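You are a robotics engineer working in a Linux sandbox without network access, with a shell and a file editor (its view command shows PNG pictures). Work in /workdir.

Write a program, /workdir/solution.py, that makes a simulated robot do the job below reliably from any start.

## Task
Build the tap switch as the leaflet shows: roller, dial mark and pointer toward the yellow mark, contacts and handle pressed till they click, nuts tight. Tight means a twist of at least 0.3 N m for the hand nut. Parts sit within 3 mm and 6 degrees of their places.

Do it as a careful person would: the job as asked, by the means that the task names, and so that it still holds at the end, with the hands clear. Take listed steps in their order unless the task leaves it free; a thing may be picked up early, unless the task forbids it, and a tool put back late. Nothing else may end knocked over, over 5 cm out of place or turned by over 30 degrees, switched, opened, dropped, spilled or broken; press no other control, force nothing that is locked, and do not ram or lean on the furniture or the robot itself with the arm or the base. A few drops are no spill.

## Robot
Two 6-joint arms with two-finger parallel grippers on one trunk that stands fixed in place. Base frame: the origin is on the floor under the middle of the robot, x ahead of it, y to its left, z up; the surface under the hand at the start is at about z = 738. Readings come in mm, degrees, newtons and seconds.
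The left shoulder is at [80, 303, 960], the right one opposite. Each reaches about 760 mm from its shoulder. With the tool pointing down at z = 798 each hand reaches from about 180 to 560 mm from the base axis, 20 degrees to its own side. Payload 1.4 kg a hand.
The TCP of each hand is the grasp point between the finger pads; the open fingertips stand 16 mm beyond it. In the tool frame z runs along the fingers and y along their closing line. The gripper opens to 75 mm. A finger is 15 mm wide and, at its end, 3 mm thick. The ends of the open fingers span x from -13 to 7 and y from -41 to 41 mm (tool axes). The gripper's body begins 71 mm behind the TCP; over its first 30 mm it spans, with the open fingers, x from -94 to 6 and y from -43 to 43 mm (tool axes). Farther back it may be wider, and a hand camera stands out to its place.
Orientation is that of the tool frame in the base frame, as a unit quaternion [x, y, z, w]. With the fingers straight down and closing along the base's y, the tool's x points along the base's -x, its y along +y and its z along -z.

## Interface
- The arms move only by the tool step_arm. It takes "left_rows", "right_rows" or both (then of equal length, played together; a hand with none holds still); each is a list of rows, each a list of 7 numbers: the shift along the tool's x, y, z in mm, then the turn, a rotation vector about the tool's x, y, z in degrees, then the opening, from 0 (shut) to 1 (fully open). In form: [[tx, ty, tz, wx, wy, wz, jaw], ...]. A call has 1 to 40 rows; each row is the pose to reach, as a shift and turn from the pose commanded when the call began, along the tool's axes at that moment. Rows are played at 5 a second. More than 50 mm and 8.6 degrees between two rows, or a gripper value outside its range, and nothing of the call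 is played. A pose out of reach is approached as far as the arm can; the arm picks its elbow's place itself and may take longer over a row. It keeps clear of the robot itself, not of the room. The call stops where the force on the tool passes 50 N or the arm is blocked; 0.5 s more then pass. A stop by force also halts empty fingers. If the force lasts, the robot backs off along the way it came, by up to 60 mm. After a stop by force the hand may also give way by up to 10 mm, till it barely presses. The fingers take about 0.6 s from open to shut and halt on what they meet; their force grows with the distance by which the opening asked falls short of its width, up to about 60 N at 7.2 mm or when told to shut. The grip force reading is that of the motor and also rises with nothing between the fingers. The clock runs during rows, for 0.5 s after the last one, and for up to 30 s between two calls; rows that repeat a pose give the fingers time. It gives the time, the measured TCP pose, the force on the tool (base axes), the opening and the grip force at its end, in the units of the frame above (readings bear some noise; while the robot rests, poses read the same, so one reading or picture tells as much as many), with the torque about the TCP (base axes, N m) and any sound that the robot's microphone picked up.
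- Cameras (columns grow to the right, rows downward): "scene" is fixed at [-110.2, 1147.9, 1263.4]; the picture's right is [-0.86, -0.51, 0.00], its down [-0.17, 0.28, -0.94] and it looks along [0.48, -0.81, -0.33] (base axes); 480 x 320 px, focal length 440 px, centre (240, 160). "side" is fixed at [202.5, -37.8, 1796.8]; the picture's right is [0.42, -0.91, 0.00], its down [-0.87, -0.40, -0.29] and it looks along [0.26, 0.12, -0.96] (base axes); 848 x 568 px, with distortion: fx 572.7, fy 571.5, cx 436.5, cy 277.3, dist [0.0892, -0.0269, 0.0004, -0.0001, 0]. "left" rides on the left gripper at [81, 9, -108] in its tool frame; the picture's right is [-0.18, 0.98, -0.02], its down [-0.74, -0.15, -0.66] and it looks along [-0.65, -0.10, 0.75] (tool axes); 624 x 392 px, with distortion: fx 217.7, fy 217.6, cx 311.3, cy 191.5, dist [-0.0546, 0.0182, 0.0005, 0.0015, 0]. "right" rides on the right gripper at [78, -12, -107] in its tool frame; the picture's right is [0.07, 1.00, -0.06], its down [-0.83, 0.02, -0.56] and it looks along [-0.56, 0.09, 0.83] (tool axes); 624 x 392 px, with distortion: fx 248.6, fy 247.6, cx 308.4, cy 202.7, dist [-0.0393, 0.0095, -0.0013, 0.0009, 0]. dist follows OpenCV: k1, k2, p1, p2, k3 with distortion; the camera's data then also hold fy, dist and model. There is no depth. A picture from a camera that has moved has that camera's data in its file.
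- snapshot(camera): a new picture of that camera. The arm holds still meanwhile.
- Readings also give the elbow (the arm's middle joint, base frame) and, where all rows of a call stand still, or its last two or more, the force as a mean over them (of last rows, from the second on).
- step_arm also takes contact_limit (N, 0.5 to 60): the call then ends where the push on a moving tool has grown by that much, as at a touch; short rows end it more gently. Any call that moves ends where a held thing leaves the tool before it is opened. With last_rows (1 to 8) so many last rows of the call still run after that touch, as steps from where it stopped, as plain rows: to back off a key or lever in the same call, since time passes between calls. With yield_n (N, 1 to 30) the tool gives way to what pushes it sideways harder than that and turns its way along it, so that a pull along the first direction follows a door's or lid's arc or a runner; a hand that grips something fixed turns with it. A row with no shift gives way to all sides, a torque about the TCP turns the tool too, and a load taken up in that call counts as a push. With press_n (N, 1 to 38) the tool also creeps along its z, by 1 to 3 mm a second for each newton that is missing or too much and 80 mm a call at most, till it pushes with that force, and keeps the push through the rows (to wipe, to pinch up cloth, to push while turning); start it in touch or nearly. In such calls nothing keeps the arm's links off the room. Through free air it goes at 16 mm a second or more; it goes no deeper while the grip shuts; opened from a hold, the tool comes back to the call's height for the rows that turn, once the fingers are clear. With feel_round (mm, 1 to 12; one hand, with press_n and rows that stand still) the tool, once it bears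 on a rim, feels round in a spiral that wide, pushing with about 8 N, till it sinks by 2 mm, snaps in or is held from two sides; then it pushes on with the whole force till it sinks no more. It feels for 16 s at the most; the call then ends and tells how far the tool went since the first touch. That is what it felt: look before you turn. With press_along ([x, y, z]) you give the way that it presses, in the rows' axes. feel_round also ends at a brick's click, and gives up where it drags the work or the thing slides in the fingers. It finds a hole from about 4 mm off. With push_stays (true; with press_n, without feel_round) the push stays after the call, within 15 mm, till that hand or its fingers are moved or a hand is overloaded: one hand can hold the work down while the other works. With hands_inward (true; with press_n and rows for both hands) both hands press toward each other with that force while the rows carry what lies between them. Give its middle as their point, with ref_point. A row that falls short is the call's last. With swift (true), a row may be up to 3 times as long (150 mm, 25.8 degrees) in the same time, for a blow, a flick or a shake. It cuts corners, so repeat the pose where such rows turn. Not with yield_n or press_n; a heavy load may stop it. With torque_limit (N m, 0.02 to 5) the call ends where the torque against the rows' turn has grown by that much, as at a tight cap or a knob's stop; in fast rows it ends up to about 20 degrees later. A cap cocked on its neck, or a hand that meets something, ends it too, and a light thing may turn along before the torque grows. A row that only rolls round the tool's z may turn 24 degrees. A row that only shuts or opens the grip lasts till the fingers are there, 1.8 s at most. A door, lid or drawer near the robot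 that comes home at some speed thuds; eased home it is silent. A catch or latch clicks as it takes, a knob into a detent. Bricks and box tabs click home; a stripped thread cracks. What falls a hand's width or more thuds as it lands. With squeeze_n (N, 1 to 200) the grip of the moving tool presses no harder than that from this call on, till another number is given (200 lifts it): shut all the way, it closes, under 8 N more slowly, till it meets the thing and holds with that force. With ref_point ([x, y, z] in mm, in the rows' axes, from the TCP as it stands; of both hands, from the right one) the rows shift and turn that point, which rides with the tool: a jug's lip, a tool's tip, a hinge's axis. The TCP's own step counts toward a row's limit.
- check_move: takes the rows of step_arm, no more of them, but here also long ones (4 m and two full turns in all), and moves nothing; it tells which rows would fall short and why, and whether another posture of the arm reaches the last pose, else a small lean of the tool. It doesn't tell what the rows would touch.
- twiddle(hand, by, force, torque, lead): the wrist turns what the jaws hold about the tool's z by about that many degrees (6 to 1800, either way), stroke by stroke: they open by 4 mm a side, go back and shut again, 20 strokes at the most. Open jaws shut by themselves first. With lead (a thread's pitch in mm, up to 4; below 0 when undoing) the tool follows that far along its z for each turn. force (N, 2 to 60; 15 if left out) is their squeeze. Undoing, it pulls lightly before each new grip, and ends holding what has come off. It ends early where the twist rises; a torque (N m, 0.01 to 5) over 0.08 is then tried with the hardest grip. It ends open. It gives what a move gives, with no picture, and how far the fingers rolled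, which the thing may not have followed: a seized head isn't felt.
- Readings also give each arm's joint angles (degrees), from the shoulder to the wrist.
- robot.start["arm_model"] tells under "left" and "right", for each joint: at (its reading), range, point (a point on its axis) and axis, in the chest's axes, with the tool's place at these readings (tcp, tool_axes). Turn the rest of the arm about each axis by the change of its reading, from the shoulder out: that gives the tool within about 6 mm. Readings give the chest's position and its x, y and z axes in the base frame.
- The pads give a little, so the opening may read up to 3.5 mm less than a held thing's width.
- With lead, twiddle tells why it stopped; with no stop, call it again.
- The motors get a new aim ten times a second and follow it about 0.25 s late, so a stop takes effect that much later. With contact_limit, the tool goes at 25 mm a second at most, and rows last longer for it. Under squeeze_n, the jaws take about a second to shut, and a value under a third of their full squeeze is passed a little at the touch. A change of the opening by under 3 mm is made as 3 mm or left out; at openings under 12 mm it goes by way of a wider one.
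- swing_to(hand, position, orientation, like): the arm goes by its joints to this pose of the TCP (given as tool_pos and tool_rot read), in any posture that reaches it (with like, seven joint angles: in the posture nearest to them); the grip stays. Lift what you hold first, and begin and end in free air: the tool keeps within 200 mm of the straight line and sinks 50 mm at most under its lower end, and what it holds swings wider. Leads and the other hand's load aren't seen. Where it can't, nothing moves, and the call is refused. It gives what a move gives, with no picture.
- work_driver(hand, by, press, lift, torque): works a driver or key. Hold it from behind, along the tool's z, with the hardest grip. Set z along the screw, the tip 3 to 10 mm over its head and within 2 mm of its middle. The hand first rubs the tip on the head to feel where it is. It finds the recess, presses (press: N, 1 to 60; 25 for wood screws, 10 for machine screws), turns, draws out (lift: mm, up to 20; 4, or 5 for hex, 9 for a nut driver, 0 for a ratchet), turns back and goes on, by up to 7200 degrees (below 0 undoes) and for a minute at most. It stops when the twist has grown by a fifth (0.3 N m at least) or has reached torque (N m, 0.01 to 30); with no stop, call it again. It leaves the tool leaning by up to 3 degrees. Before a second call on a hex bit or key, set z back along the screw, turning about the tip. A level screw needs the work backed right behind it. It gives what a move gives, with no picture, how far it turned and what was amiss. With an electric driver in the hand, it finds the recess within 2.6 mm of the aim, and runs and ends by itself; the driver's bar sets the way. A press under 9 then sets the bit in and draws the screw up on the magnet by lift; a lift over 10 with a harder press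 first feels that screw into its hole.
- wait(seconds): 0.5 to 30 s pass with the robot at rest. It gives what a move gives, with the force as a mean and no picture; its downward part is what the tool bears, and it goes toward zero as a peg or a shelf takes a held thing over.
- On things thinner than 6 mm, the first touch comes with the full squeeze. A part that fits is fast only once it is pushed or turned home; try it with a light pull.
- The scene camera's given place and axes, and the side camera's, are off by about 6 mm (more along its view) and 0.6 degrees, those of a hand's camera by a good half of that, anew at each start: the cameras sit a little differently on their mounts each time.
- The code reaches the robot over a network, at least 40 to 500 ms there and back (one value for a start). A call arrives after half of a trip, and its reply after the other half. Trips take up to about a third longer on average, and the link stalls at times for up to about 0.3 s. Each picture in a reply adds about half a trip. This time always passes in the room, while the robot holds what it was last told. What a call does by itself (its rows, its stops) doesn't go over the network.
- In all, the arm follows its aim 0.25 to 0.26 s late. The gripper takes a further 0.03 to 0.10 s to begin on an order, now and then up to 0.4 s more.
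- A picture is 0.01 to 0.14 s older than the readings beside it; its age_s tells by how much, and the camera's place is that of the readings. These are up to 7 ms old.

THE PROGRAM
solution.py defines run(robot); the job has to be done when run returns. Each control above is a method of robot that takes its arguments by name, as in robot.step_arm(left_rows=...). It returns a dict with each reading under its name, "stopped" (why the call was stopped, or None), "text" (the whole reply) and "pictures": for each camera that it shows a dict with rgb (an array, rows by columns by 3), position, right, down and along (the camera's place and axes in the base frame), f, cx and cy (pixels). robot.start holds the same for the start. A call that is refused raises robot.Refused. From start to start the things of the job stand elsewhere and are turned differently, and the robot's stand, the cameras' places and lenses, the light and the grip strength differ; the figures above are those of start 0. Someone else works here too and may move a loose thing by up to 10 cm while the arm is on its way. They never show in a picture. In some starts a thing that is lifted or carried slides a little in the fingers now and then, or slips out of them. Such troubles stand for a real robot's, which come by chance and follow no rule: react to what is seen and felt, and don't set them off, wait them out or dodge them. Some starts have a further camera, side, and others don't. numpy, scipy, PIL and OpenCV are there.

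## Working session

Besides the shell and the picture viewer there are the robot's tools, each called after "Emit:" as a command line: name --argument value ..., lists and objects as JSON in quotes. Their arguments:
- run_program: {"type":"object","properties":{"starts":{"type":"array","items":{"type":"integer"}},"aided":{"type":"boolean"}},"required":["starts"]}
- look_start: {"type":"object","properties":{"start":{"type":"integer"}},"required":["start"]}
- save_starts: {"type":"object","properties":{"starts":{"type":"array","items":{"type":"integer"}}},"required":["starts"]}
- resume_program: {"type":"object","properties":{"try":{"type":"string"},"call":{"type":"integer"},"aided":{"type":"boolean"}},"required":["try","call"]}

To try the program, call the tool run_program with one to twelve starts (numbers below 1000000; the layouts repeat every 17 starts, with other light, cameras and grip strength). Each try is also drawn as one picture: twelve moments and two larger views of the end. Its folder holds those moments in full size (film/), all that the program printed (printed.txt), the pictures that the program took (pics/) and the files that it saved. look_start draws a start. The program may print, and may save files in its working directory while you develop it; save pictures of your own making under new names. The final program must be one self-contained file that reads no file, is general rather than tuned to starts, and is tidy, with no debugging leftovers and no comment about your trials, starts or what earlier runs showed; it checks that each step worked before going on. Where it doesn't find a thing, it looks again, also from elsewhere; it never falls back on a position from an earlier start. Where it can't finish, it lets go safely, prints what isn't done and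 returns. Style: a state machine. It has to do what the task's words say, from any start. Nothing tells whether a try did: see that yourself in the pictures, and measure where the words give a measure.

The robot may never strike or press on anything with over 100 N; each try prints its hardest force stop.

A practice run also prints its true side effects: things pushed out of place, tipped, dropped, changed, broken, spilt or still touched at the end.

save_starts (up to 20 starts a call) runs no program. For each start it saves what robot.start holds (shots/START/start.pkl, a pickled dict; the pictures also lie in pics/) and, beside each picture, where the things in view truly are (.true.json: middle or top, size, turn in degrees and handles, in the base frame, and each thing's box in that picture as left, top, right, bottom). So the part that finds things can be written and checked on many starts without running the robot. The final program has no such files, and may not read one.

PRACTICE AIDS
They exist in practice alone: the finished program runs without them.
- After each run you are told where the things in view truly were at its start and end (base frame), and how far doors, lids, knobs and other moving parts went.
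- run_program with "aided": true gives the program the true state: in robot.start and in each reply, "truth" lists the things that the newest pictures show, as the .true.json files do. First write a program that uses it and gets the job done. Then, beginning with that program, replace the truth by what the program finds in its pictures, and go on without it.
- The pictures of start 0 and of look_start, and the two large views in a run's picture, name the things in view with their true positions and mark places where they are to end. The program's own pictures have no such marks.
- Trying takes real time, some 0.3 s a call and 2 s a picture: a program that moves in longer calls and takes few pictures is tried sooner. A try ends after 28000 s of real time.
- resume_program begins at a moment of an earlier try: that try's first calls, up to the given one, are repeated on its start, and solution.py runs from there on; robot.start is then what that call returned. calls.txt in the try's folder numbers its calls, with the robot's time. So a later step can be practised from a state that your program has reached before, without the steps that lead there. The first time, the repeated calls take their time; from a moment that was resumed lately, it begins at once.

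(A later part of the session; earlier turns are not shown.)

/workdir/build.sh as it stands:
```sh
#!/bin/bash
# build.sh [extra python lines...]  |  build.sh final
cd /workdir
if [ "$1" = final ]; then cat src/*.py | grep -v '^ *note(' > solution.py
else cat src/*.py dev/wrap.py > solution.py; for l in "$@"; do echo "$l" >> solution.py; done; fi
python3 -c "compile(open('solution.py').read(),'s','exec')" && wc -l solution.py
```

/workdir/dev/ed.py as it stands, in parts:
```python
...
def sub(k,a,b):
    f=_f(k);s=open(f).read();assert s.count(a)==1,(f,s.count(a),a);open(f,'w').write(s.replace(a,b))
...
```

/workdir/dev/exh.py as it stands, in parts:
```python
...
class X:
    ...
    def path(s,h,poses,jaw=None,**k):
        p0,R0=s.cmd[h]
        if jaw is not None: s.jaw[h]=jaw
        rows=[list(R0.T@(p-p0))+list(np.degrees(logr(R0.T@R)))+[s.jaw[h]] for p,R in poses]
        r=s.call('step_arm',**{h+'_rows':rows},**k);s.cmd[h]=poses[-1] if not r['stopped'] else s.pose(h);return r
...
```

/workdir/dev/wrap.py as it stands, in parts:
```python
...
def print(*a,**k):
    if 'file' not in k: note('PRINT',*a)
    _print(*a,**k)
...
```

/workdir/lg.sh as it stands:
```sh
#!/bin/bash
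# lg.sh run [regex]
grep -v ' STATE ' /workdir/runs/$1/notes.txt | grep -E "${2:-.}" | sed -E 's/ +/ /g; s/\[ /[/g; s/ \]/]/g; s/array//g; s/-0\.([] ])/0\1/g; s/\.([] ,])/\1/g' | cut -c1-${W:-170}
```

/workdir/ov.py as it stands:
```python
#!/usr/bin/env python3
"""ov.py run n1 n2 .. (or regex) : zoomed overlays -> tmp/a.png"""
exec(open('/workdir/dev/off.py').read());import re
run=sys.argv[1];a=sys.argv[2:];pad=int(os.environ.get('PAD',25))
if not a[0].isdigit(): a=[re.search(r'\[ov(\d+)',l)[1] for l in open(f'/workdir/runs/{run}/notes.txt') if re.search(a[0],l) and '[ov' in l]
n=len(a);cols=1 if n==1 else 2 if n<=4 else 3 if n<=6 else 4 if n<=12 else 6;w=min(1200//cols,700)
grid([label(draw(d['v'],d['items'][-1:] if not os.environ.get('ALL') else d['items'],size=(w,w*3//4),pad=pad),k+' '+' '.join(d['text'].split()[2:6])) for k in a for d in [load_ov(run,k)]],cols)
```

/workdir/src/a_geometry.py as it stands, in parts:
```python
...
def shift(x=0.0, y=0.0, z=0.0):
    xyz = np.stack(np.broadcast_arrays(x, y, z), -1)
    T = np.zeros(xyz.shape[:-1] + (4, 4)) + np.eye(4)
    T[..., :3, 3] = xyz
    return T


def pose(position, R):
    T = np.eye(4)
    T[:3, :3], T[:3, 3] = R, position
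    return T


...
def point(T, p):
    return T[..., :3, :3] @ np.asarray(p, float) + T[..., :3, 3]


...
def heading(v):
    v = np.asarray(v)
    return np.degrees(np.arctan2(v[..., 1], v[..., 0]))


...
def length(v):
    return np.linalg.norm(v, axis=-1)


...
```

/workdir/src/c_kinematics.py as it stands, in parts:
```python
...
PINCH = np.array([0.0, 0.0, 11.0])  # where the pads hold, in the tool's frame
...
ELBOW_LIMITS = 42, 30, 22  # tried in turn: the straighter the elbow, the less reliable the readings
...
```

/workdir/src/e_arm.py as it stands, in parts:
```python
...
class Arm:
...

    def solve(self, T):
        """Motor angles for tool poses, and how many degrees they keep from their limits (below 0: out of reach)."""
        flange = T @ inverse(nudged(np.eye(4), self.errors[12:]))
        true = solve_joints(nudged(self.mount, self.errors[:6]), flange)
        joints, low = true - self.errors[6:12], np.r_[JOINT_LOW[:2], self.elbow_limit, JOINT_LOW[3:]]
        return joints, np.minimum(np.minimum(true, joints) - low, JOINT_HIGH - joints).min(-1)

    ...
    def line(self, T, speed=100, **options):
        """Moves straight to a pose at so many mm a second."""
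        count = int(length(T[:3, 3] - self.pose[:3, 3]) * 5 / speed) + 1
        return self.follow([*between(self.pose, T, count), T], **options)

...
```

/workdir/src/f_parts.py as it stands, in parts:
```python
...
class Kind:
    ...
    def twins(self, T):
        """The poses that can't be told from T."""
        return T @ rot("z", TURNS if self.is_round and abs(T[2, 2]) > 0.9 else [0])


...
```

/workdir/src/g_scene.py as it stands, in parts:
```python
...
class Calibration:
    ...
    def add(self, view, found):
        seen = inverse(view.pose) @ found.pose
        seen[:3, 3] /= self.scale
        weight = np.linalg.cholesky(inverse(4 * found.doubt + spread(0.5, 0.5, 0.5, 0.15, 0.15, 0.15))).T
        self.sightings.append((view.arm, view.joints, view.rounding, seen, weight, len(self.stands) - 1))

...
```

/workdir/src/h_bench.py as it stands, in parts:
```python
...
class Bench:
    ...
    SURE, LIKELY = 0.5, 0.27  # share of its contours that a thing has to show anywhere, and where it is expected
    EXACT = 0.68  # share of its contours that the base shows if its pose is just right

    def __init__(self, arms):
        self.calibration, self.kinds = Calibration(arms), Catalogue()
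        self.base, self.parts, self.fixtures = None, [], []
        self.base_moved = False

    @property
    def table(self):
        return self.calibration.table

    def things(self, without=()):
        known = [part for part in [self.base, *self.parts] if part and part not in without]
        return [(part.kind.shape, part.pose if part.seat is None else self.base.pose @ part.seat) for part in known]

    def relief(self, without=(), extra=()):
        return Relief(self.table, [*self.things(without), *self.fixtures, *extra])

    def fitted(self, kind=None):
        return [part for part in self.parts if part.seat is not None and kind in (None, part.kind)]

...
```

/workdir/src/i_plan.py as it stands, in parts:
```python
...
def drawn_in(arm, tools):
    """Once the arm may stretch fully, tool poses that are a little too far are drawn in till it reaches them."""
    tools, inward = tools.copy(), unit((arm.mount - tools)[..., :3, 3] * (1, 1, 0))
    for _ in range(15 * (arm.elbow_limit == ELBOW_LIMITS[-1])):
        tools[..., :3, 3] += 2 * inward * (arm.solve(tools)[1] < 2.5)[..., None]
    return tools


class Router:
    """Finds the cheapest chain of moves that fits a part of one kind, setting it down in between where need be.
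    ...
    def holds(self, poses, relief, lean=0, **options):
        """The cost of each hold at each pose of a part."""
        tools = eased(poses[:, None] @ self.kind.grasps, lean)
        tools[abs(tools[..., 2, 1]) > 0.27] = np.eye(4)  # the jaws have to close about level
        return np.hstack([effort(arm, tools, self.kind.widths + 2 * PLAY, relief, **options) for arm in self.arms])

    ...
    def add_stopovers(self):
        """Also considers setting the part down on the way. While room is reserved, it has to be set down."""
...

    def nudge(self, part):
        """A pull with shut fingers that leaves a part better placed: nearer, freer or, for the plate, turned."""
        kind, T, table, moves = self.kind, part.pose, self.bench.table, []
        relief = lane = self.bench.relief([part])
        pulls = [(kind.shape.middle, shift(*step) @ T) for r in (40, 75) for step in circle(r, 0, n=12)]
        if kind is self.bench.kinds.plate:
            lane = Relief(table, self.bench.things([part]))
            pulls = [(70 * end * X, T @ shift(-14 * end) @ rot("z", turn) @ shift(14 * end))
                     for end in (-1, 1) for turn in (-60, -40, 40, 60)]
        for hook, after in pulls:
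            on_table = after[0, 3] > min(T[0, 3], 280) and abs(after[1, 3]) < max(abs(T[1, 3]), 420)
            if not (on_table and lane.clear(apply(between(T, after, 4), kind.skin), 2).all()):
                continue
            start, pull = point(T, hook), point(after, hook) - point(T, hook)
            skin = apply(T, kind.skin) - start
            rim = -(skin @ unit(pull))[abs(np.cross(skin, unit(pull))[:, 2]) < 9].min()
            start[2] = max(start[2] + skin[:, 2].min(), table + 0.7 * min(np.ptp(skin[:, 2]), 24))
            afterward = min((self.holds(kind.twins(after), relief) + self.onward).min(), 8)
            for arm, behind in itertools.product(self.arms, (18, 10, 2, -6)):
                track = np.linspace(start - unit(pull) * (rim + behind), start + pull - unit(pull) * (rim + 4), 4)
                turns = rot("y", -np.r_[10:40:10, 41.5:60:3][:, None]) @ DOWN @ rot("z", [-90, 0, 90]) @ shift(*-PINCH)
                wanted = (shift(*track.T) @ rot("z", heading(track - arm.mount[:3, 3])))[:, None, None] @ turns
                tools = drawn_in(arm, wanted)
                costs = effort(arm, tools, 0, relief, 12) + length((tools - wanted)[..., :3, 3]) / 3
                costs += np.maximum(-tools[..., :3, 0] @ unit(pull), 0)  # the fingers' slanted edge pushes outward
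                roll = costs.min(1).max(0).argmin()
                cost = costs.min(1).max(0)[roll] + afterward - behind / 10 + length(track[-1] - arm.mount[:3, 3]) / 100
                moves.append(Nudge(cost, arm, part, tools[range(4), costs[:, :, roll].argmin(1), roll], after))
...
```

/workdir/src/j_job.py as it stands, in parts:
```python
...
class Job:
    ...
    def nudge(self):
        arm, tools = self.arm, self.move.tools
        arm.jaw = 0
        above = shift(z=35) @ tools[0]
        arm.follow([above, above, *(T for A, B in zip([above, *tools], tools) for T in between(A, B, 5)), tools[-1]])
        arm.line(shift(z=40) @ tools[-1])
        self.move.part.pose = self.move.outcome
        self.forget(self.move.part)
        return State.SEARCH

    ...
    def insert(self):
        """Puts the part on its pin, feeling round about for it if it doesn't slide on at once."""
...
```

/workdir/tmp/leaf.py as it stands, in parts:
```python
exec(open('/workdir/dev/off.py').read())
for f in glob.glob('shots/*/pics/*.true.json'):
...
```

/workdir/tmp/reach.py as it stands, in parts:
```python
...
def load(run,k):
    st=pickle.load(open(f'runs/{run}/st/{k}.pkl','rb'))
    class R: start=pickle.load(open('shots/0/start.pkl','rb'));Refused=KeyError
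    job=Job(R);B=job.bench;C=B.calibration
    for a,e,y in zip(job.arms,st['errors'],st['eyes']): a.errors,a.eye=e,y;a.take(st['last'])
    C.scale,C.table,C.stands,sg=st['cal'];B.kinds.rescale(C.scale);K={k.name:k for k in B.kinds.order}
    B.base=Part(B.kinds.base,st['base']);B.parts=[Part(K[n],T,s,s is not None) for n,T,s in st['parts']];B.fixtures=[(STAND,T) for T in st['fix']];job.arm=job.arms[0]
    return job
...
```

```bash
cd /workdir && for r in 035_start25 035_start59 035_start76 028_start42; do echo == $r; W=150 ./lg.sh $r 'handle (Nudge|Move)|inspected' | head -14; done; ls runs/028_start42/st | sort -n | tail -30 | tr '\n' ' '; grep -n 'STATE' runs/028_start42/notes.txt | tail -32 | cut -c1-60
```

```text
== 035_start25
54 116s right handle Nudge 14.0 90.6 100.0 [743.4 -100 742.6] [1.3 -1.2 0 0 0.1 -1] [ov1]
62 133s right handle Nudge 14.1 88.2 88.4 [749.7 -72.7 742.6] [0.6 1.5 0 0.1 0.5 -0.2] [ov2]
70 153s right handle Nudge 16.5 88.9 100.0 [756.3 -46.6 742.6] [-3 -1.4 0 0.1 0.6 0.1] [ov3]
78 171s right handle Nudge 19.1 88.5 93.3 [758.1 -24 742.6] [-0.4 1.5 0 0.2 0.5 -0.1] [ov4]
86 193s right handle Nudge 20.6 87.6 87.5 [754.4 -6.1 742.6] [-2.9 0.2 0 0.4 0.5 -0.5] [ov5]
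94 213s right handle Nudge 21.2 87.7 80.7 [755.6 -5.6 742.6] [-4.6 3.9 0 0.4 0.5 -0.3] [ov6]
102 232s right handle Nudge 20.6 86.8 91.3 [756.1 -6.4 742.6] [-1.1 0.8 0 0.4 0.5 -0.8] [ov7]
110 251s right handle Nudge 21.2 85.8 86.0 [755.5 1 742.6] [-1.9 3.5 0 0.3 0.4 -0.4] [ov8]
119 278s left handle Nudge 19.1 24.3 100.0 [754.2 14.3 742.6] [0 0 0 0 0 0] [ov9]
152 346s right handle Nudge 17.8 88.9 100.0 [764.3 -47.6 742.6] [2.5 -1.6 0 -0.2 0.3 -0.5] [ov10]
== 035_start59
54 121s right handle Nudge 14.0 89.2 100.0 [743.4 -99.4 741.6] [0.5 -0.4 0 0 0.1 -0.8] [ov1]
62 143s right handle Nudge 14.2 89.2 100.0 [750.9 -74.2 741.6] [-2.4 -1.1 0 0 0.5 -0.9] [ov2]
70 162s right handle Nudge 16.4 86.4 100.0 [758.7 -47.8 741.6] [-0.5 0.9 0 0 0.4 -0.5] [ov3]
78 182s right handle Nudge 19.8 88.4 100.0 [761.3 -25.2 741.6] [0.2 -1.2 0 0.1 0.5 -0.7] [ov4]
86 203s right handle Nudge 19.9 86.4 100.0 [754.3 -5.9 741.6] [-0.6 -0.2 0 0.1 0.5 0.3] [ov5]
95 230s left handle Nudge 15.8 29.0 100.0 [735.2 31 741.6] [-8.2 18.5 0 -0.5 0 0.3] [ov6]
102 251s right handle Nudge 19.0 73.1 100.0 [754 -23.6 741.6] [-3.2 -3 0 0.4 -0.3 -0.4] [ov7]
111 280s left handle Nudge 15.0 85.6 100.0 [750.6 12 741.6] [4.3 -13.7 0 -0.3 -0.1 2.3] [ov8]
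113 289s left handle Nudge 18.3 44.4 100.0 [750.9 9 741.6] [0.3 -3 0 -0.3 -0.2 -0.9] [ov9]
120 309s left handle Nudge 19.2 84.6 100.0 [750.9 11 741.6] [-2.3 -0.8 0 0.1 0 0.4] [ov10]
129 335s right handle Nudge 14.6 85.8 100.0 [733.2 -40.6 741.6] [-1.4 -1.9 0 0.2 -0.2 -0.1] [ov11]
137 353s right handle Nudge 14.4 82.7 100.0 [730.6 -1.6 741.6] [0.2 -1.2 0 0.3 -0.5 -0.1] [ov12]
146 380s left handle Nudge 14.5 83.3 100.0 [720.4 34.1 741.6] [-5.8 -0.5 0 -0.2 -0.3 0.6] [ov13]
155 405s right handle Nudge 15.7 88.3 91.2 [708.2 1.7 741.6] [-0.2 -3.9 0 0.1 -0.2 -0.8] [ov14]
== 035_start76
54 137s right handle Nudge 14.1 91.8 100.0 [743.1 -100.2 739.9] [-0.3 -3.5 0 0 0.1 -0.8] [ov1]
62 158s right handle Nudge 14.1 88.7 100.0 [750.4 -73.8 739.9] [0.4 -0.3 0 0.1 0.4 -0.2] [ov2]
70 179s right handle Nudge 18.1 73.4 46.5 [759.3 -47.3 739.9] [-1.1 -4.7 0 0 0.1 -1.7] [ov3]
78 202s right handle Nudge 22.5 90.4 100.0 [779.3 -66 739.9] [-3 -2.1 0 0.1 0.3 -1] [ov4]
86 224s right handle Nudge 22.0 88.8 100.0 [779.6 -66.9 739.9] [-2.2 -3.4 0 0 0.4 -0.6] [ov5]
94 246s right handle Nudge 21.4 89.6 100.0 [779.2 -65.6 739.9] [-1.4 0.2 0 0 0.5 -0.7] [ov6]
102 271s right handle Nudge 22.7 88.8 100.0 [780.2 -64.9 739.9] [-3.8 -1.1 0 0 0.5 -1] [ov7]
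110 292s right handle Nudge 22.5 89.7 100.0 [780.6 -65.1 739.9] [-2.2 -0.2 0 0 0.4 0.3] [ov8]
118 315s right handle Nudge 21.9 88.2 100.0 [779.8 -64.4 739.9] [-1.5 -1.4 0 0 0.4 0] [ov9]
126 336s right handle Nudge 21.8 89.6 100.0 [780 -64 739.9] [-0.4 -0.5 0 0 0.4 -1] [ov10]
134 359s right handle Nudge 22.6 90.4 100.0 [781.1 -65.4 739.9] [-2.1 -2.5 0 0.1 0.4 0.7] [ov11]
142 382s right handle Nudge 22.6 89.6 100.0 [782.6 -66 739.9] [0 -4.3 0 0.1 0.4 -0.2] [ov12]
150 403s right handle Nudge 22.5 89.6 100.0 [781.1 -63.1 739.9] [-1.6 0.9 0 0.1 0.4 -1.1] [ov13]
158 427s right handle Nudge 22.5 91.2 100.0 [781.5 -64.9 739.9] [-1.5 -1.1 0 0.1 0.4 -0.2] [ov14]
== 028_start42
545 1197s right handle Nudge 9.9 78.1 58.7 [741.9 -98.9 740.3] [-3.6 1.5 0 0 0 1.2] [ov65]
553 1214s right handle Nudge 13.9 86.4 100.0 [739.7 -100.9 739.4] [-1.2 0.4 0 0 0 0.5] [ov66]
561 1232s right handle Nudge 9.6 81.7 68.5 [754.9 -134.8 739.4] [-2 0.9 0 0 0 9] [ov67]
569 1249s right handle Nudge 6.5 84.2 100.0 [709.4 -172.1 739.4] [-1.1 0.9 0 0 0 -0.1] [ov68]
577 1267s right handle Move 2.9 86.2 100.0 [669.8 -239.6 739.4] [-0.1 0.3 0 0 0.1 0.1] [ov69]
586 1284s right handle Move 0.1 83.9 100.0 [358.5 -150 739.4] [-0.5 -0.8 0 0 0 -0.6] [ov71]
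114.pkl 146.pkl 155.pkl 168.pkl 177.pkl 190.pkl 200.pkl 214.pkl 223.pkl 240.pkl 249.pkl 266.pkl 275.pkl 285.pkl 300.pkl 316.pkl 333.pkl 349.pkl 360.pkl 375.pkl 392.pkl 457.pkl 476.pkl 542.pkl 551.pkl 559.pkl 567.pkl 575.pkl 584.pkl 598.pkl 319:462 972s STATE INSERT
327:472 986s STATE VERIFY
329:476 990s STATE PLAN
330:476 990s STATE TIGHTEN
356:542 1192s STATE PLAN
357:542 1192s STATE APPROACH
359:545 1197s STATE NUDGE
360:547 1204s STATE SEARCH
362:551 1210s STATE PLAN
363:551 1210s STATE APPROACH
365:553 1214s STATE NUDGE
366:555 1221s STATE SEARCH
368:559 1227s STATE PLAN
369:559 1227s STATE APPROACH
371:561 1232s STATE NUDGE
372:563 1239s STATE SEARCH
374:567 1245s STATE PLAN
375:567 1245s STATE APPROACH
377:569 1249s STATE NUDGE
378:571 1255s STATE SEARCH
380:575 1261s STATE PLAN
381:575 1261s STATE APPROACH
383:577 1267s STATE PICK_UP
386:579 1270s STATE SET_DOWN
389:584 1279s STATE PLAN
390:584 1279s STATE APPROACH
392:586 1284s STATE PICK_UP
395:588 1288s STATE INSERT
401:594 1296s STATE PRESS
403:596 1300s STATE VERIFY
404:598 1303s STATE PLAN
405:598 1303s STATE FINISH
```

```bash
cd /workdir && ls runs/035_start25/st runs/035_start76/st | sort -n | tr '\n' ' '; cat > tmp/far3.py <<'EOF'
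import sys,time;sys.path.insert(0,'tmp')
import reach
from reach import *
def show(run,k,name='handle'):
  job=load(run,k);B=job.bench
  part=max([p for p in B.loose if p.kind.name==name],key=lambda p:p.pose[0,3])
  print('==',run,k,point(part.pose,part.kind.shape.middle),round(heading(part.pose[:2,0])),[(p.kind.name,p.pose[:2,3].round()) for p in B.loose if p.pose[0,3]>560 and p is not part],[T[:2,3].round() for s,T in B.fixtures])
  for lim in ELBOW_LIMITS:
    for a in job.arms: a.elbow_limit=lim
    r=Router(B,job.arms,part.kind,shift(325,0,B.table+28));r.add_stopovers()
    got=[]
    old=reach.cheapest;reach.cheapest=lambda m:(got.extend(m),old(m))[1]
    r.nudge(part);reach.cheapest=old
    got=sorted([m for m in got if m.cost<np.inf],key=lambda m:m.cost);seen=set();out=[]
    for m in got:
        d=m.outcome[:2,3]-part.pose[:2,3];key=(m.arm.hand[0],round(heading(d)),round(length(d)))
        if key not in seen: seen.add(key);out.append((*key,round(m.cost,1)))
    print(lim,out[:8])
if __name__=='__main__':
  for k in (542,551,559): show('028_start42',k)
  show('035_start25',51)
  show('034_start85',313,'contact')
EOF
python3 tmp/far3.py
```

```text
 runs/035_start25/st: runs/035_start76/st: 51.pkl 51.pkl 60.pkl 60.pkl 68.pkl 68.pkl 76.pkl 76.pkl 84.pkl 84.pkl 92.pkl 92.pkl 100.pkl 100.pkl 108.pkl 108.pkl 116.pkl 116.pkl 124.pkl 125.pkl 132.pkl 140.pkl 148.pkl 150.pkl 156.pkl 160.pkl 164.pkl 172.pkl 180.pkl 185.pkl 188.pkl 191.pkl 196.pkl 204.pkl 212.pkl 216.pkl 220.pkl 222.pkl 228.pkl 236.pkl 244.pkl 247.pkl 252.pkl 260.pkl 268.pkl 276.pkl 284.pkl 292.pkl 300.pkl 308.pkl 316.pkl 324.pkl 332.pkl 340.pkl 348.pkl 356.pkl 364.pkl 372.pkl 380.pkl 388.pkl 396.pkl 404.pkl 412.pkl 420.pkl == 028_start42 542 [ 746.3 -101.9  751.6] -152 [] [array([ 602., -145.])]
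42 [('r', -150, 75, np.float64(9.9)), ('r', -60, 40, np.float64(14.1)), ('r', 90, 40, np.float64(14.1)), ('r', -30, 40, np.float64(14.4)), ('r', -90, 75, np.float64(14.9)), ('r', -90, 40, np.float64(14.9)), ('r', 120, 75, np.float64(15.0)), ('r', 120, 40, np.float64(15.1))]
30 [('r', -120, 75, np.float64(8.0)), ('r', -150, 75, np.float64(8.3)), ('r', -90, 75, np.float64(13.8)), ('r', 120, 75, np.float64(13.9)), ('r', -90, 40, np.float64(13.9)), ('r', -60, 40, np.float64(13.9)), ('r', 90, 40, np.float64(13.9)), ('r', 120, 40, np.float64(13.9))]
22 [('r', -120, 75, np.float64(7.2)), ('r', -150, 75, np.float64(8.2)), ('r', -90, 75, np.float64(13.8)), ('r', 120, 75, np.float64(13.8)), ('r', -120, 40, np.float64(13.9)), ('r', -90, 40, np.float64(13.9)), ('r', -60, 40, np.float64(13.9)), ('r', 120, 40, np.float64(13.9))]
== 028_start42 551 [ 741.6 -102.7  750.7] -152 [] [array([ 602., -145.])]
42 [('r', -60, 40, np.float64(13.9)), ('r', 90, 40, np.float64(13.9)), ('r', 120, 75, np.float64(14.0)), ('r', -90, 75, np.float64(14.0)), ('r', -90, 40, np.float64(14.0)), ('r', -30, 40, np.float64(14.1)), ('r', 120, 40, np.float64(14.1)), ('r', -60, 75, np.float64(14.1))]
30 [('r', -120, 75, np.float64(7.2)), ('r', -150, 40, np.float64(8.9)), ('r', -90, 75, np.float64(13.8)), ('r', 120, 75, np.float64(13.8)), ('r', -90, 40, np.float64(13.9)), ('r', -60, 40, np.float64(13.9)), ('r', -120, 40, np.float64(13.9)), ('r', 90, 40, np.float64(13.9))]
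22 [('r', -120, 75, np.float64(7.0)), ('r', -150, 40, np.float64(7.8)), ('r', -150, 75, np.float64(13.4)), ('r', 180, 75, np.float64(13.5)), ('r', -90, 75, np.float64(13.7)), ('r', 150, 75, np.float64(13.7)), ('r', -120, 40, np.float64(13.8)), ('r', 120, 75, np.float64(13.8))]
== 028_start42 559 [ 757.4 -137.3  750.7] -161 [] [array([ 602., -145.])]
42 [('r', -150, 75, np.float64(9.5)), ('r', 180, 75, np.float64(9.5)), ('r', 90, 40, np.float64(14.0)), ('r', -60, 40, np.float64(14.1)), ('r', -90, 75, np.float64(14.9)), ('r', -90, 40, np.float64(15.0)), ('r', -120, 75, np.float64(16.2)), ('r', -150, 40, np.float64(16.3))]
30 [('r', -120, 75, np.float64(8.1)), ('r', -150, 75, np.float64(8.5)), ('r', 180, 75, np.float64(8.5)), ('r', -90, 75, np.float64(13.9)), ('r', 120, 75, np.float64(13.9)), ('r', -90, 40, np.float64(13.9)), ('r', 90, 40, np.float64(14.0)), ('r', -60, 40, np.float64(14.0))]
22 [('r', -120, 75, np.float64(7.3)), ('r', -150, 75, np.float64(7.7)), ('r', 180, 75, np.float64(7.8)), ('r', -150, 40, np.float64(8.4)), ('r', -90, 75, np.float64(13.8)), ('r', 120, 75, np.float64(13.8)), ('r', -90, 40, np.float64(13.9)), ('r', 90, 40, np.float64(13.9))]
== 035_start25 51 [ 742.9 -100.2  753.9] -151 [('dial plate', array([ 602., -145.])), ('contact', array([598., 302.]))] [array([ 602., -145.])]
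42 [('r', 90, 40, np.float64(14.0)), ('r', 120, 75, np.float64(14.0)), ('r', 120, 40, np.float64(14.3)), ('r', 90, 75, np.float64(14.3)), ('r', -60, 40, np.float64(14.4)), ('r', -60, 75, np.float64(14.5)), ('r', -30, 40, np.float64(14.6)), ('r', -90, 75, np.float64(14.9))]
30 [('r', -120, 75, np.float64(13.7)), ('r', 120, 75, np.float64(13.8)), ('r', -90, 75, np.float64(13.9)), ('r', -60, 40, np.float64(13.9)), ('r', 120, 40, np.float64(13.9)), ('r', 90, 40, np.float64(13.9)), ('r', -120, 40, np.float64(13.9)), ('r', -90, 40, np.float64(14.0))]
22 [('r', -150, 75, np.float64(13.4)), ('r', -120, 75, np.float64(13.5)), ('r', 180, 75, np.float64(13.7)), ('r', -150, 40, np.float64(13.7)), ('r', -90, 75, np.float64(13.8)), ('r', -120, 40, np.float64(13.8)), ('r', 120, 75, np.float64(13.8)), ('r', -90, 40, np.float64(13.8))]
== 034_start85 313 [ 783.5 -179.1  744.3] -92 [('dial plate', array([ 633., -207.])), ('spacer', array([662., 394.]))] [array([ 637., -209.])]
42 []
30 []
22 [('r', 150, 75, np.float64(11.4)), ('r', -90, 75, np.float64(16.0)), ('r', -90, 40, np.float64(16.1)), ('r', 90, 40, np.float64(16.1)), ('r', 120, 75, np.float64(16.9)), ('r', -120, 75, np.float64(17.0)), ('r', -120, 40, np.float64(17.2)), ('r', 120, 40, np.float64(17.5))]
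```

```bash
cd /workdir && ./ov.py 035_start76 1 2 3 4; ls runs/035_start76 runs/035_start76/film
```

```text
runs/035_start76:
calls.txt
film
film.png
lk
notes.txt
ov
pics
printed.txt
solution.py
st
texts.txt

runs/035_start76/film:
00_0s.png
01_39s.png
02_68s.png
03_132s.png
04_195s.png
05_252s.png
06_365s.png
07_457s.png
08_634s.png
09_898s.png
10_1001s.png
11_1149s.png
```

```bash
cd /workdir && for r in 035_start85 035_start17 035_start102 035_start119; do echo == $r; W=150 ./lg.sh $r 'contact (Nudge|Move)|inspected' | head -14; done; cat dev/ed.py
```

```text
== 035_start85
54 129s right contact Nudge 10.2 77.0 100.0 [782.8 -176.2 746.6] [-0.4 3.1 0 0 0 -2.1] [ov1]
62 152s right contact Nudge 14.1 77.9 100.0 [784.8 -171.5 746.6] [2.8 4.7 0 0 -0.1 -0.1] [ov2]
72 181s right contact Nudge 18.1 82.1 100.0 [781 -144.5 746.6] [6.8 0.8 0 0 0 -0.9] [ov3]
74 190s right contact Nudge 10.7 81.1 100.0 [780.3 -144.7 746.6] [-0.7 -0.2 0 0 -0.1 -0.3] [ov4]
82 214s right contact Nudge 9.5 77.8 100.0 [755 -145 746.6] [3.2 2.3 0 0 -0.1 0.5] [ov5]
90 235s right contact Move 1.7 82.8 81.4 [703.3 -112.7 746.6] [4.7 -1.7 0 0 -0.1 0.1] [ov6]
== 035_start17
54 126s right contact Nudge 10.1 89.6 100.0 [786.2 -177.8 746.8] [2 1.1 0 0 -0.2 0.1] [ov1]
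62 146s right contact Nudge 9.2 86.3 100.0 [777 -177.4 746.8] [-0.1 2.7 0 0 -0.2 1.1] [ov2]
70 165s right contact Nudge 6.7 89.1 100.0 [715.4 -142.9 746.8] [0 0.5 0 0 0 0.2] [ov3]
78 185s right contact Move 3.6 85.5 66.7 [673.8 -99.2 746.8] [-1.2 1.5 0 -0.1 -0.1 -3] [ov4]
== 035_start102
54 124s right contact Nudge 9.9 83.6 100.0 [785.8 -178.1 744.6] [-5.3 1.6 0 0 -0.2 -0.8] [ov1]
62 144s right contact Nudge 9.6 89.1 100.0 [736.2 -148.6 744.6] [-1 2.4 0 0 -0.1 1.5] [ov2]
70 163s right contact Nudge 7.6 87.0 100.0 [733 -143.7 744.6] [-2.6 0.1 0 0 -0.1 -0.2] [ov3]
78 182s right contact Nudge 11.0 73.4 100.0 [667.3 -149.4 744.6] [-1 -0.3 0 0 -0.1 0.8] [ov4]
86 201s right contact Move 2.9 78.1 60.8 [688.7 -100.7 744.6] [2.1 2.7 0 0 0 1.7] [ov5]
== 035_start119
54 126s right contact Nudge 10.9 82.0 100.0 [786 -180.1 745.2] [-6.6 0.1 0 0 -0.3 1.3] [ov1]
62 147s right contact Nudge 10.4 86.7 100.0 [784 -177.9 745.2] [-3.1 1.4 0 0 -0.3 0.9] [ov2]
70 165s right contact Nudge 7.2 85.5 100.0 [738.3 -163.5 745.2] [-2 0.1 0 0 0 1.4] [ov3]
78 186s right contact Nudge 7.7 16.8 100.0 [717.9 -106 745.2] [0 0 0 0 0 0] [ov4]
84 201s right contact Nudge 6.7 83.1 100.0 [715.4 -142.5 745.2] [-1.2 -2.2 0 0 0 0.4] [ov5]
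92 220s right contact Nudge 8.4 83.2 100.0 [707.1 -121 745.2] [-3.3 0.5 0 -0.1 -0.1 -1.1] [ov6]
100 238s right contact Nudge 8.2 87.7 100.0 [675.9 -58 745.2] [0.5 -1.8 0 -0.1 0.1 2.1] [ov7]
108 261s right contact Move 4.7 80.5 100.0 [651.6 -36.7 745.2] [-0.5 0 0 0.1 -0.3 0.1] [ov8]
import glob
def _f(k): return [f for f in sorted(glob.glob('/workdir/src/*.py')) if f.split('/')[-1].startswith(k)][0] if len(k)==1 else '/workdir/'+k
def sub(k,a,b):
    f=_f(k);s=open(f).read();assert s.count(a)==1,(f,s.count(a),a);open(f,'w').write(s.replace(a,b))
def cut(k,a,b,new):
    """replace from start of a up to start of b"""
    f=_f(k);s=open(f).read();assert s.count(a)==1,(f,s.count(a),a);i=s.index(a);j=s.index(b,i+1) if b else len(s);open(f,'w').write(s[:i]+new+s[j:])
```

```bash
cd /workdir && grep -n "behind" tmp/src_028/*.py | cut -c1-200; grep -h "dial plate Nudge" runs/02[89]*/notes.txt runs/034*/notes.txt | cut -c1-100; grep -l "dial plate Nudge" runs/02[89]*/notes.txt runs/034*/notes.txt
cat > /tmp/e1.py <<'EOF'
import sys;sys.path.insert(0,'/workdir/dev')
from ed import *
sub('i','''    def nudge(self, part):
''','''    def remoteness(self, T):
        """How far the nearest grasp of a part is from the nearer shoulder."""
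        pinches = point(T @ self.kind.grasps, PINCH)
        return min(length((pinches - arm.mount[:3, 3])[:, :2]).min() for arm in self.arms)

    def nudge(self, part):
''')
sub('i','''            afterward = min((self.holds(kind.twins(after), relief) + self.onward).min(), 8)
            for arm, behind in itertools.product(self.arms, (18, 10, 2, -6)):
''','''            afterward = (self.holds(kind.twins(after), relief) + self.onward).min()
            if self.remoteness(after) < max(self.remoteness(T) - 15, 560):
                afterward = min(afterward, 8 + (self.remoteness(after) - self.remoteness(T)) / 30)
            for arm, behind in itertools.product(self.arms, (18, 10, 2, -6) if self.arms[0].may_stretch else [18]):
''')
sub('i','''range(15 * (arm.elbow_limit == ELBOW_LIMITS[-1]))''','''range(15 * arm.may_stretch)''')
sub('e','''    def solve(self, T):
''','''    @property
    def may_stretch(self):
        return self.elbow_limit == ELBOW_LIMITS[-1]

    def solve(self, T):
''')
sub('j','''        arm.line(shift(z=40) @ tools[-1])
''','''        arm.line(shift(z=40) @ tools[-1])
        arm.mishaps.append(tools[0])  # should the part have stayed there, another pull is preferred
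''')
EOF
python3 /tmp/e1.py; sed -i 's/round(m.cost,1))/round(float(m.cost),1))/' tmp/far3.py; python3 tmp/far3.py
```

```text
tmp/src_028/i_plan.py:161:            for arm, behind in itertools.product(self.arms, (18, 10, 2, -6)):
tmp/src_028/i_plan.py:162:                track = np.linspace(start - unit(pull) * (rim + behind), start + pull - unit(pull) * (rim + 4), 4)
tmp/src_028/i_plan.py:167:                cost = costs.min(1).max(0)[roll] + afterward - behind / 10 + length(track[-1] - arm.mount[:3, 3]) / 100
443 984s right dial plate Nudge 6.7 74.2 38.7 [686.8 -99.4 748.6] [-8.1  3.3  2.   0.3 -0.6 -0.2] [o
340 738s right dial plate Nudge 5.2 82.0 54.6 [ 651.3 -335.1  747.2] [ 2.4 -2.   0.3  0.2 -0.7 -0.2]
345 708s right dial plate Nudge 5.4 73.6 41.0 [ 636.1 -261.1  755.2] [-1.4 -1.   1.4 -0.1  0.   0. ]
388 830s right dial plate Nudge 5.4 80.3 51.9 [ 623.6 -248.9  760.6] [ 1.6  1.8 -3.8  0.7 -0.2 -0. ]
429 849s right dial plate Nudge 5.5 90.2 92.3 [ 634.5 -210.3  753.5] [ 0.9 -0.5  0.5 -0.   0.  -0.2]
386 758s right dial plate Nudge 5.2 76.5 53.4 [ 653.1 -268.1  762.5] [ 3.7 -1.2 -0.8  0.4 -0.3 -0.6]
397 843s right dial plate Nudge 6.0 69.9 36.1 [ 700.7 -315.6  758.3] [ 3.8 -7.9 -1.9 -0.4 -0.3 -0.2]
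397 801s right dial plate Nudge 5.9 64.1 32.1 [ 657.1 -230.2  757.2] [ 3.4  1.2  2.1 -0.1 -0.1  0.1]
410 890s right dial plate Nudge 5.8 83.6 63.1 [ 665.9 -385.3  756.5] [ 0.3 -2.7 -1.2 -0.2  0.1 -0.5]
357 769s right dial plate Nudge 4.4 82.9 65.3 [ 619.4 -223.4  761.3] [ 1.2  0.1 -0.7 -0.1 -0.2  0.1]
565 1132s right dial plate Nudge 3.7 78.2 49.3 [ 580.6 -302.3  754.4] [-7.2  2.5 -1.8  0.  -0.1  0.4
444 929s right dial plate Nudge 6.0 73.0 55.6 [ 677.2 -153.6  761.8] [ 2.3  2.2  2.7  0.8 -1.  -0.1]
460 892s right dial plate Nudge 6.7 42.1 26.6 [ 684.2 -109.6  752.9] [-9.4 -6.7  6.9  0.4 -0.2  1.4]
466 902s right dial plate Nudge 6.7 39.4 22.6 [ 686.  -101.6  749.3] [-6.5  1.5  3.3 -0.1 -0.1 -0.3]
472 913s right dial plate Nudge 6.7 40.9 24.7 [ 688.6 -102.5  747.6] [-5.4  0.8  2.1 -0.1 -0.2 -1.4]
478 923s right dial plate Nudge 6.7 40.7 25.5 [ 684.2 -111.2  753.6] [-9.8 -6.   7.6  0.5 -0.2  1.4]
484 937s right dial plate Nudge 6.7 41.2 23.3 [ 684.  -110.   753.5] [-10.3  -4.8   7.8   0.5  -0.3 
490 950s right dial plate Nudge 6.6 42.0 26.4 [ 683.4 -108.4  753.8] [-7.5 -7.5  6.8  0.4 -0.2  1.4]
496 961s right dial plate Nudge 6.7 38.2 23.6 [ 688.3 -102.6  747.3] [-5.5  1.4  1.7  0.1 -0.2 -1.1]
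502 976s right dial plate Nudge 6.7 40.2 22.9 [ 683.7 -109.8  753.8] [-10.2  -4.4   7.7   0.5  -0.3 
508 988s right dial plate Nudge 6.7 41.1 24.6 [ 688.3 -103.2  747.5] [-5.5  0.9  1.8 -0.3 -0.2 -1.2]
514 998s right dial plate Nudge 6.7 42.0 24.8 [ 687.6 -103.8  748.7] [-6.4  0.3  2.9 -0.3 -0.  -1. ]
520 1012s right dial plate Nudge 6.7 40.0 23.2 [ 683.4 -110.   754. ] [-11.1  -5.1   7.8   0.3  -0.3
526 1022s right dial plate Nudge 6.7 47.4 25.5 [ 687.6 -101.5  748.5] [-5.3  1.5  2.2  0.1 -0.2 -0.8
405 898s right dial plate Nudge 5.2 86.8 63.3 [ 651.2 -334.4  749.2] [ 4.5 -5.  -5.2  1.3 -0.5 -0.4]
421 846s right dial plate Nudge 5.4 73.6 40.4 [ 636.  -261.   752.5] [ 0.1 -3.9  0.4  0.2  0.   0.1]
runs/028_start20/notes.txt
runs/028_start28/notes.txt
runs/028_start31/notes.txt
runs/028_start32/notes.txt
runs/028_start51/notes.txt
runs/028_start52/notes.txt
runs/028_start61/notes.txt
runs/029_start73/notes.txt
runs/029_start74/notes.txt
runs/029_start80/notes.txt
runs/034_start70/notes.txt
runs/034_start72/notes.txt
runs/034_start88/notes.txt
runs/034_start96/notes.txt
runs/034_start99/notes.txt
== 028_start42 542 [ 746.3 -101.9  751.6] -152 [] [array([ 602., -145.])]
42 []
30 [('r', -90, 75, 13.3)]
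22 [('r', -120, 75, 7.2), ('r', -150, 75, 8.2), ('r', 180, 75, 11.9), ('r', -120, 40, 12.9), ('r', 150, 75, 13.1), ('r', -150, 40, 13.2), ('r', -90, 75, 13.2), ('r', 180, 40, 13.3)]
== 028_start42 551 [ 741.6 -102.7  750.7] -152 [] [array([ 602., -145.])]
42 [('r', -90, 75, 13.4)]
30 [('r', -120, 75, 7.2), ('r', -120, 40, 12.9), ('r', -90, 75, 13.2)]
22 [('r', -120, 75, 7.0), ('r', -150, 40, 7.8), ('r', -150, 75, 11.0), ('r', 180, 75, 11.1), ('r', 150, 75, 12.1), ('r', 180, 40, 12.5), ('r', -120, 40, 12.8), ('r', 150, 40, 13.1)]
== 028_start42 559 [ 757.4 -137.3  750.7] -161 [] [array([ 602., -145.])]
42 []
30 [('r', 120, 75, 13.3)]
22 [('r', -120, 75, 7.3), ('r', -150, 75, 7.7), ('r', 180, 75, 7.8), ('r', -150, 40, 8.4), ('r', 150, 75, 12.7), ('r', -120, 40, 13.1), ('r', 120, 75, 13.3), ('r', 180, 40, 13.3)]
== 035_start25 51 [ 742.9 -100.2  753.9] -151 [('dial plate', array([ 602., -145.])), ('contact', array([598., 302.]))] [array([ 602., -145.])]
42 [('r', -90, 75, 14.4)]
30 [('r', -120, 75, 11.9), ('r', -120, 40, 13.0), ('r', -90, 75, 13.3)]
22 [('r', -150, 75, 11.0), ('r', 180, 75, 11.3), ('r', -120, 75, 11.8), ('r', -150, 40, 12.4), ('r', 180, 40, 12.7), ('r', 150, 75, 12.8), ('r', -120, 40, 12.8), ('r', -90, 75, 13.2)]
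== 034_start85 313 [ 783.5 -179.1  744.3] -92 [('dial plate', array([ 633., -207.])), ('spacer', array([662., 394.]))] [array([ 637., -209.])]
42 []
30 []
22 [('r', 150, 75, 11.4), ('r', -120, 75, 15.5), ('r', 180, 75, 15.6), ('r', -150, 75, 15.9), ('r', 120, 75, 16.2), ('r', -120, 40, 16.4), ('r', 150, 40, 16.9), ('r', 180, 40, 17.1)]
```

```bash
cd /workdir && grep -n "may_stretch\|remoteness" src/*.py | cut -c1-170
cat > /tmp/e2.py <<'EOF'
import sys;sys.path.insert(0,'/workdir/dev')
from ed import *
sub('i','''            if self.remoteness(after) < max(self.remoteness(T) - 15, 560):
''','''            if last_resort and self.remoteness(after) < max(self.remoteness(T) - 15, 560):  # a step on the way
''')
sub('i','''(18, 10, 2, -6) if self.arms[0].may_stretch else [18]):''','''(18, 10, 2, -6) if last_resort or is_plate else [18]):''')
sub('i','''        relief = lane = self.bench.relief([part])
''','''        is_plate, last_resort = kind is self.bench.kinds.plate, self.arms[0].may_stretch
        relief = lane = self.bench.relief([part])
''')
sub('i','''        if kind is self.bench.kinds.plate:
            lane''','''        if is_plate:
            lane''')
EOF
grep -q last_resort src/i_plan.py || python3 /tmp/e2.py; python3 tmp/far3.py
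```

```text
src/e_arm.py:70:    def may_stretch(self):
src/i_plan.py:85:    for _ in range(15 * arm.may_stretch):
src/i_plan.py:152:    def remoteness(self, T):
src/i_plan.py:175:            if self.remoteness(after) < max(self.remoteness(T) - 15, 560):
src/i_plan.py:176:                afterward = min(afterward, 8 + (self.remoteness(after) - self.remoteness(T)) / 30)
src/i_plan.py:177:            for arm, behind in itertools.product(self.arms, (18, 10, 2, -6) if self.arms[0].may_stretch else [18]):
== 028_start42 542 [ 746.3 -101.9  751.6] -152 [] [array([ 602., -145.])]
42 []
30 []
22 [('r', -120, 75, 7.2), ('r', -150, 75, 8.2), ('r', 180, 75, 11.9), ('r', -120, 40, 12.9), ('r', 150, 75, 13.1), ('r', -150, 40, 13.2), ('r', -90, 75, 13.2), ('r', 180, 40, 13.3)]
== 028_start42 551 [ 741.6 -102.7  750.7] -152 [] [array([ 602., -145.])]
42 []
30 [('r', -120, 75, 7.2)]
22 [('r', -120, 75, 7.0), ('r', -150, 40, 7.8), ('r', -150, 75, 11.0), ('r', 180, 75, 11.1), ('r', 150, 75, 12.1), ('r', 180, 40, 12.5), ('r', -120, 40, 12.8), ('r', 150, 40, 13.1)]
== 028_start42 559 [ 757.4 -137.3  750.7] -161 [] [array([ 602., -145.])]
42 []
30 []
22 [('r', -120, 75, 7.3), ('r', -150, 75, 7.7), ('r', 180, 75, 7.8), ('r', -150, 40, 8.4), ('r', 150, 75, 12.7), ('r', -120, 40, 13.1), ('r', 120, 75, 13.3), ('r', 180, 40, 13.3)]
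== 035_start25 51 [ 742.9 -100.2  753.9] -151 [('dial plate', array([ 602., -145.])), ('contact', array([598., 302.]))] [array([ 602., -145.])]
42 []
30 []
22 [('r', -150, 75, 11.0), ('r', 180, 75, 11.3), ('r', -120, 75, 11.8), ('r', -150, 40, 12.4), ('r', 180, 40, 12.7), ('r', 150, 75, 12.8), ('r', -120, 40, 12.8), ('r', -90, 75, 13.2)]
== 034_start85 313 [ 783.5 -179.1  744.3] -92 [('dial plate', array([ 633., -207.])), ('spacer', array([662., 394.]))] [array([ 637., -209.])]
42 []
30 []
22 [('r', 150, 75, 11.4), ('r', -120, 75, 15.5), ('r', 180, 75, 15.6), ('r', -150, 75, 15.9), ('r', 120, 75, 16.2), ('r', -120, 40, 16.4), ('r', 150, 40, 16.9), ('r', 180, 40, 17.1)]
```

```bash
cd /workdir && ./build.sh
```

```text
1977 solution.py
```

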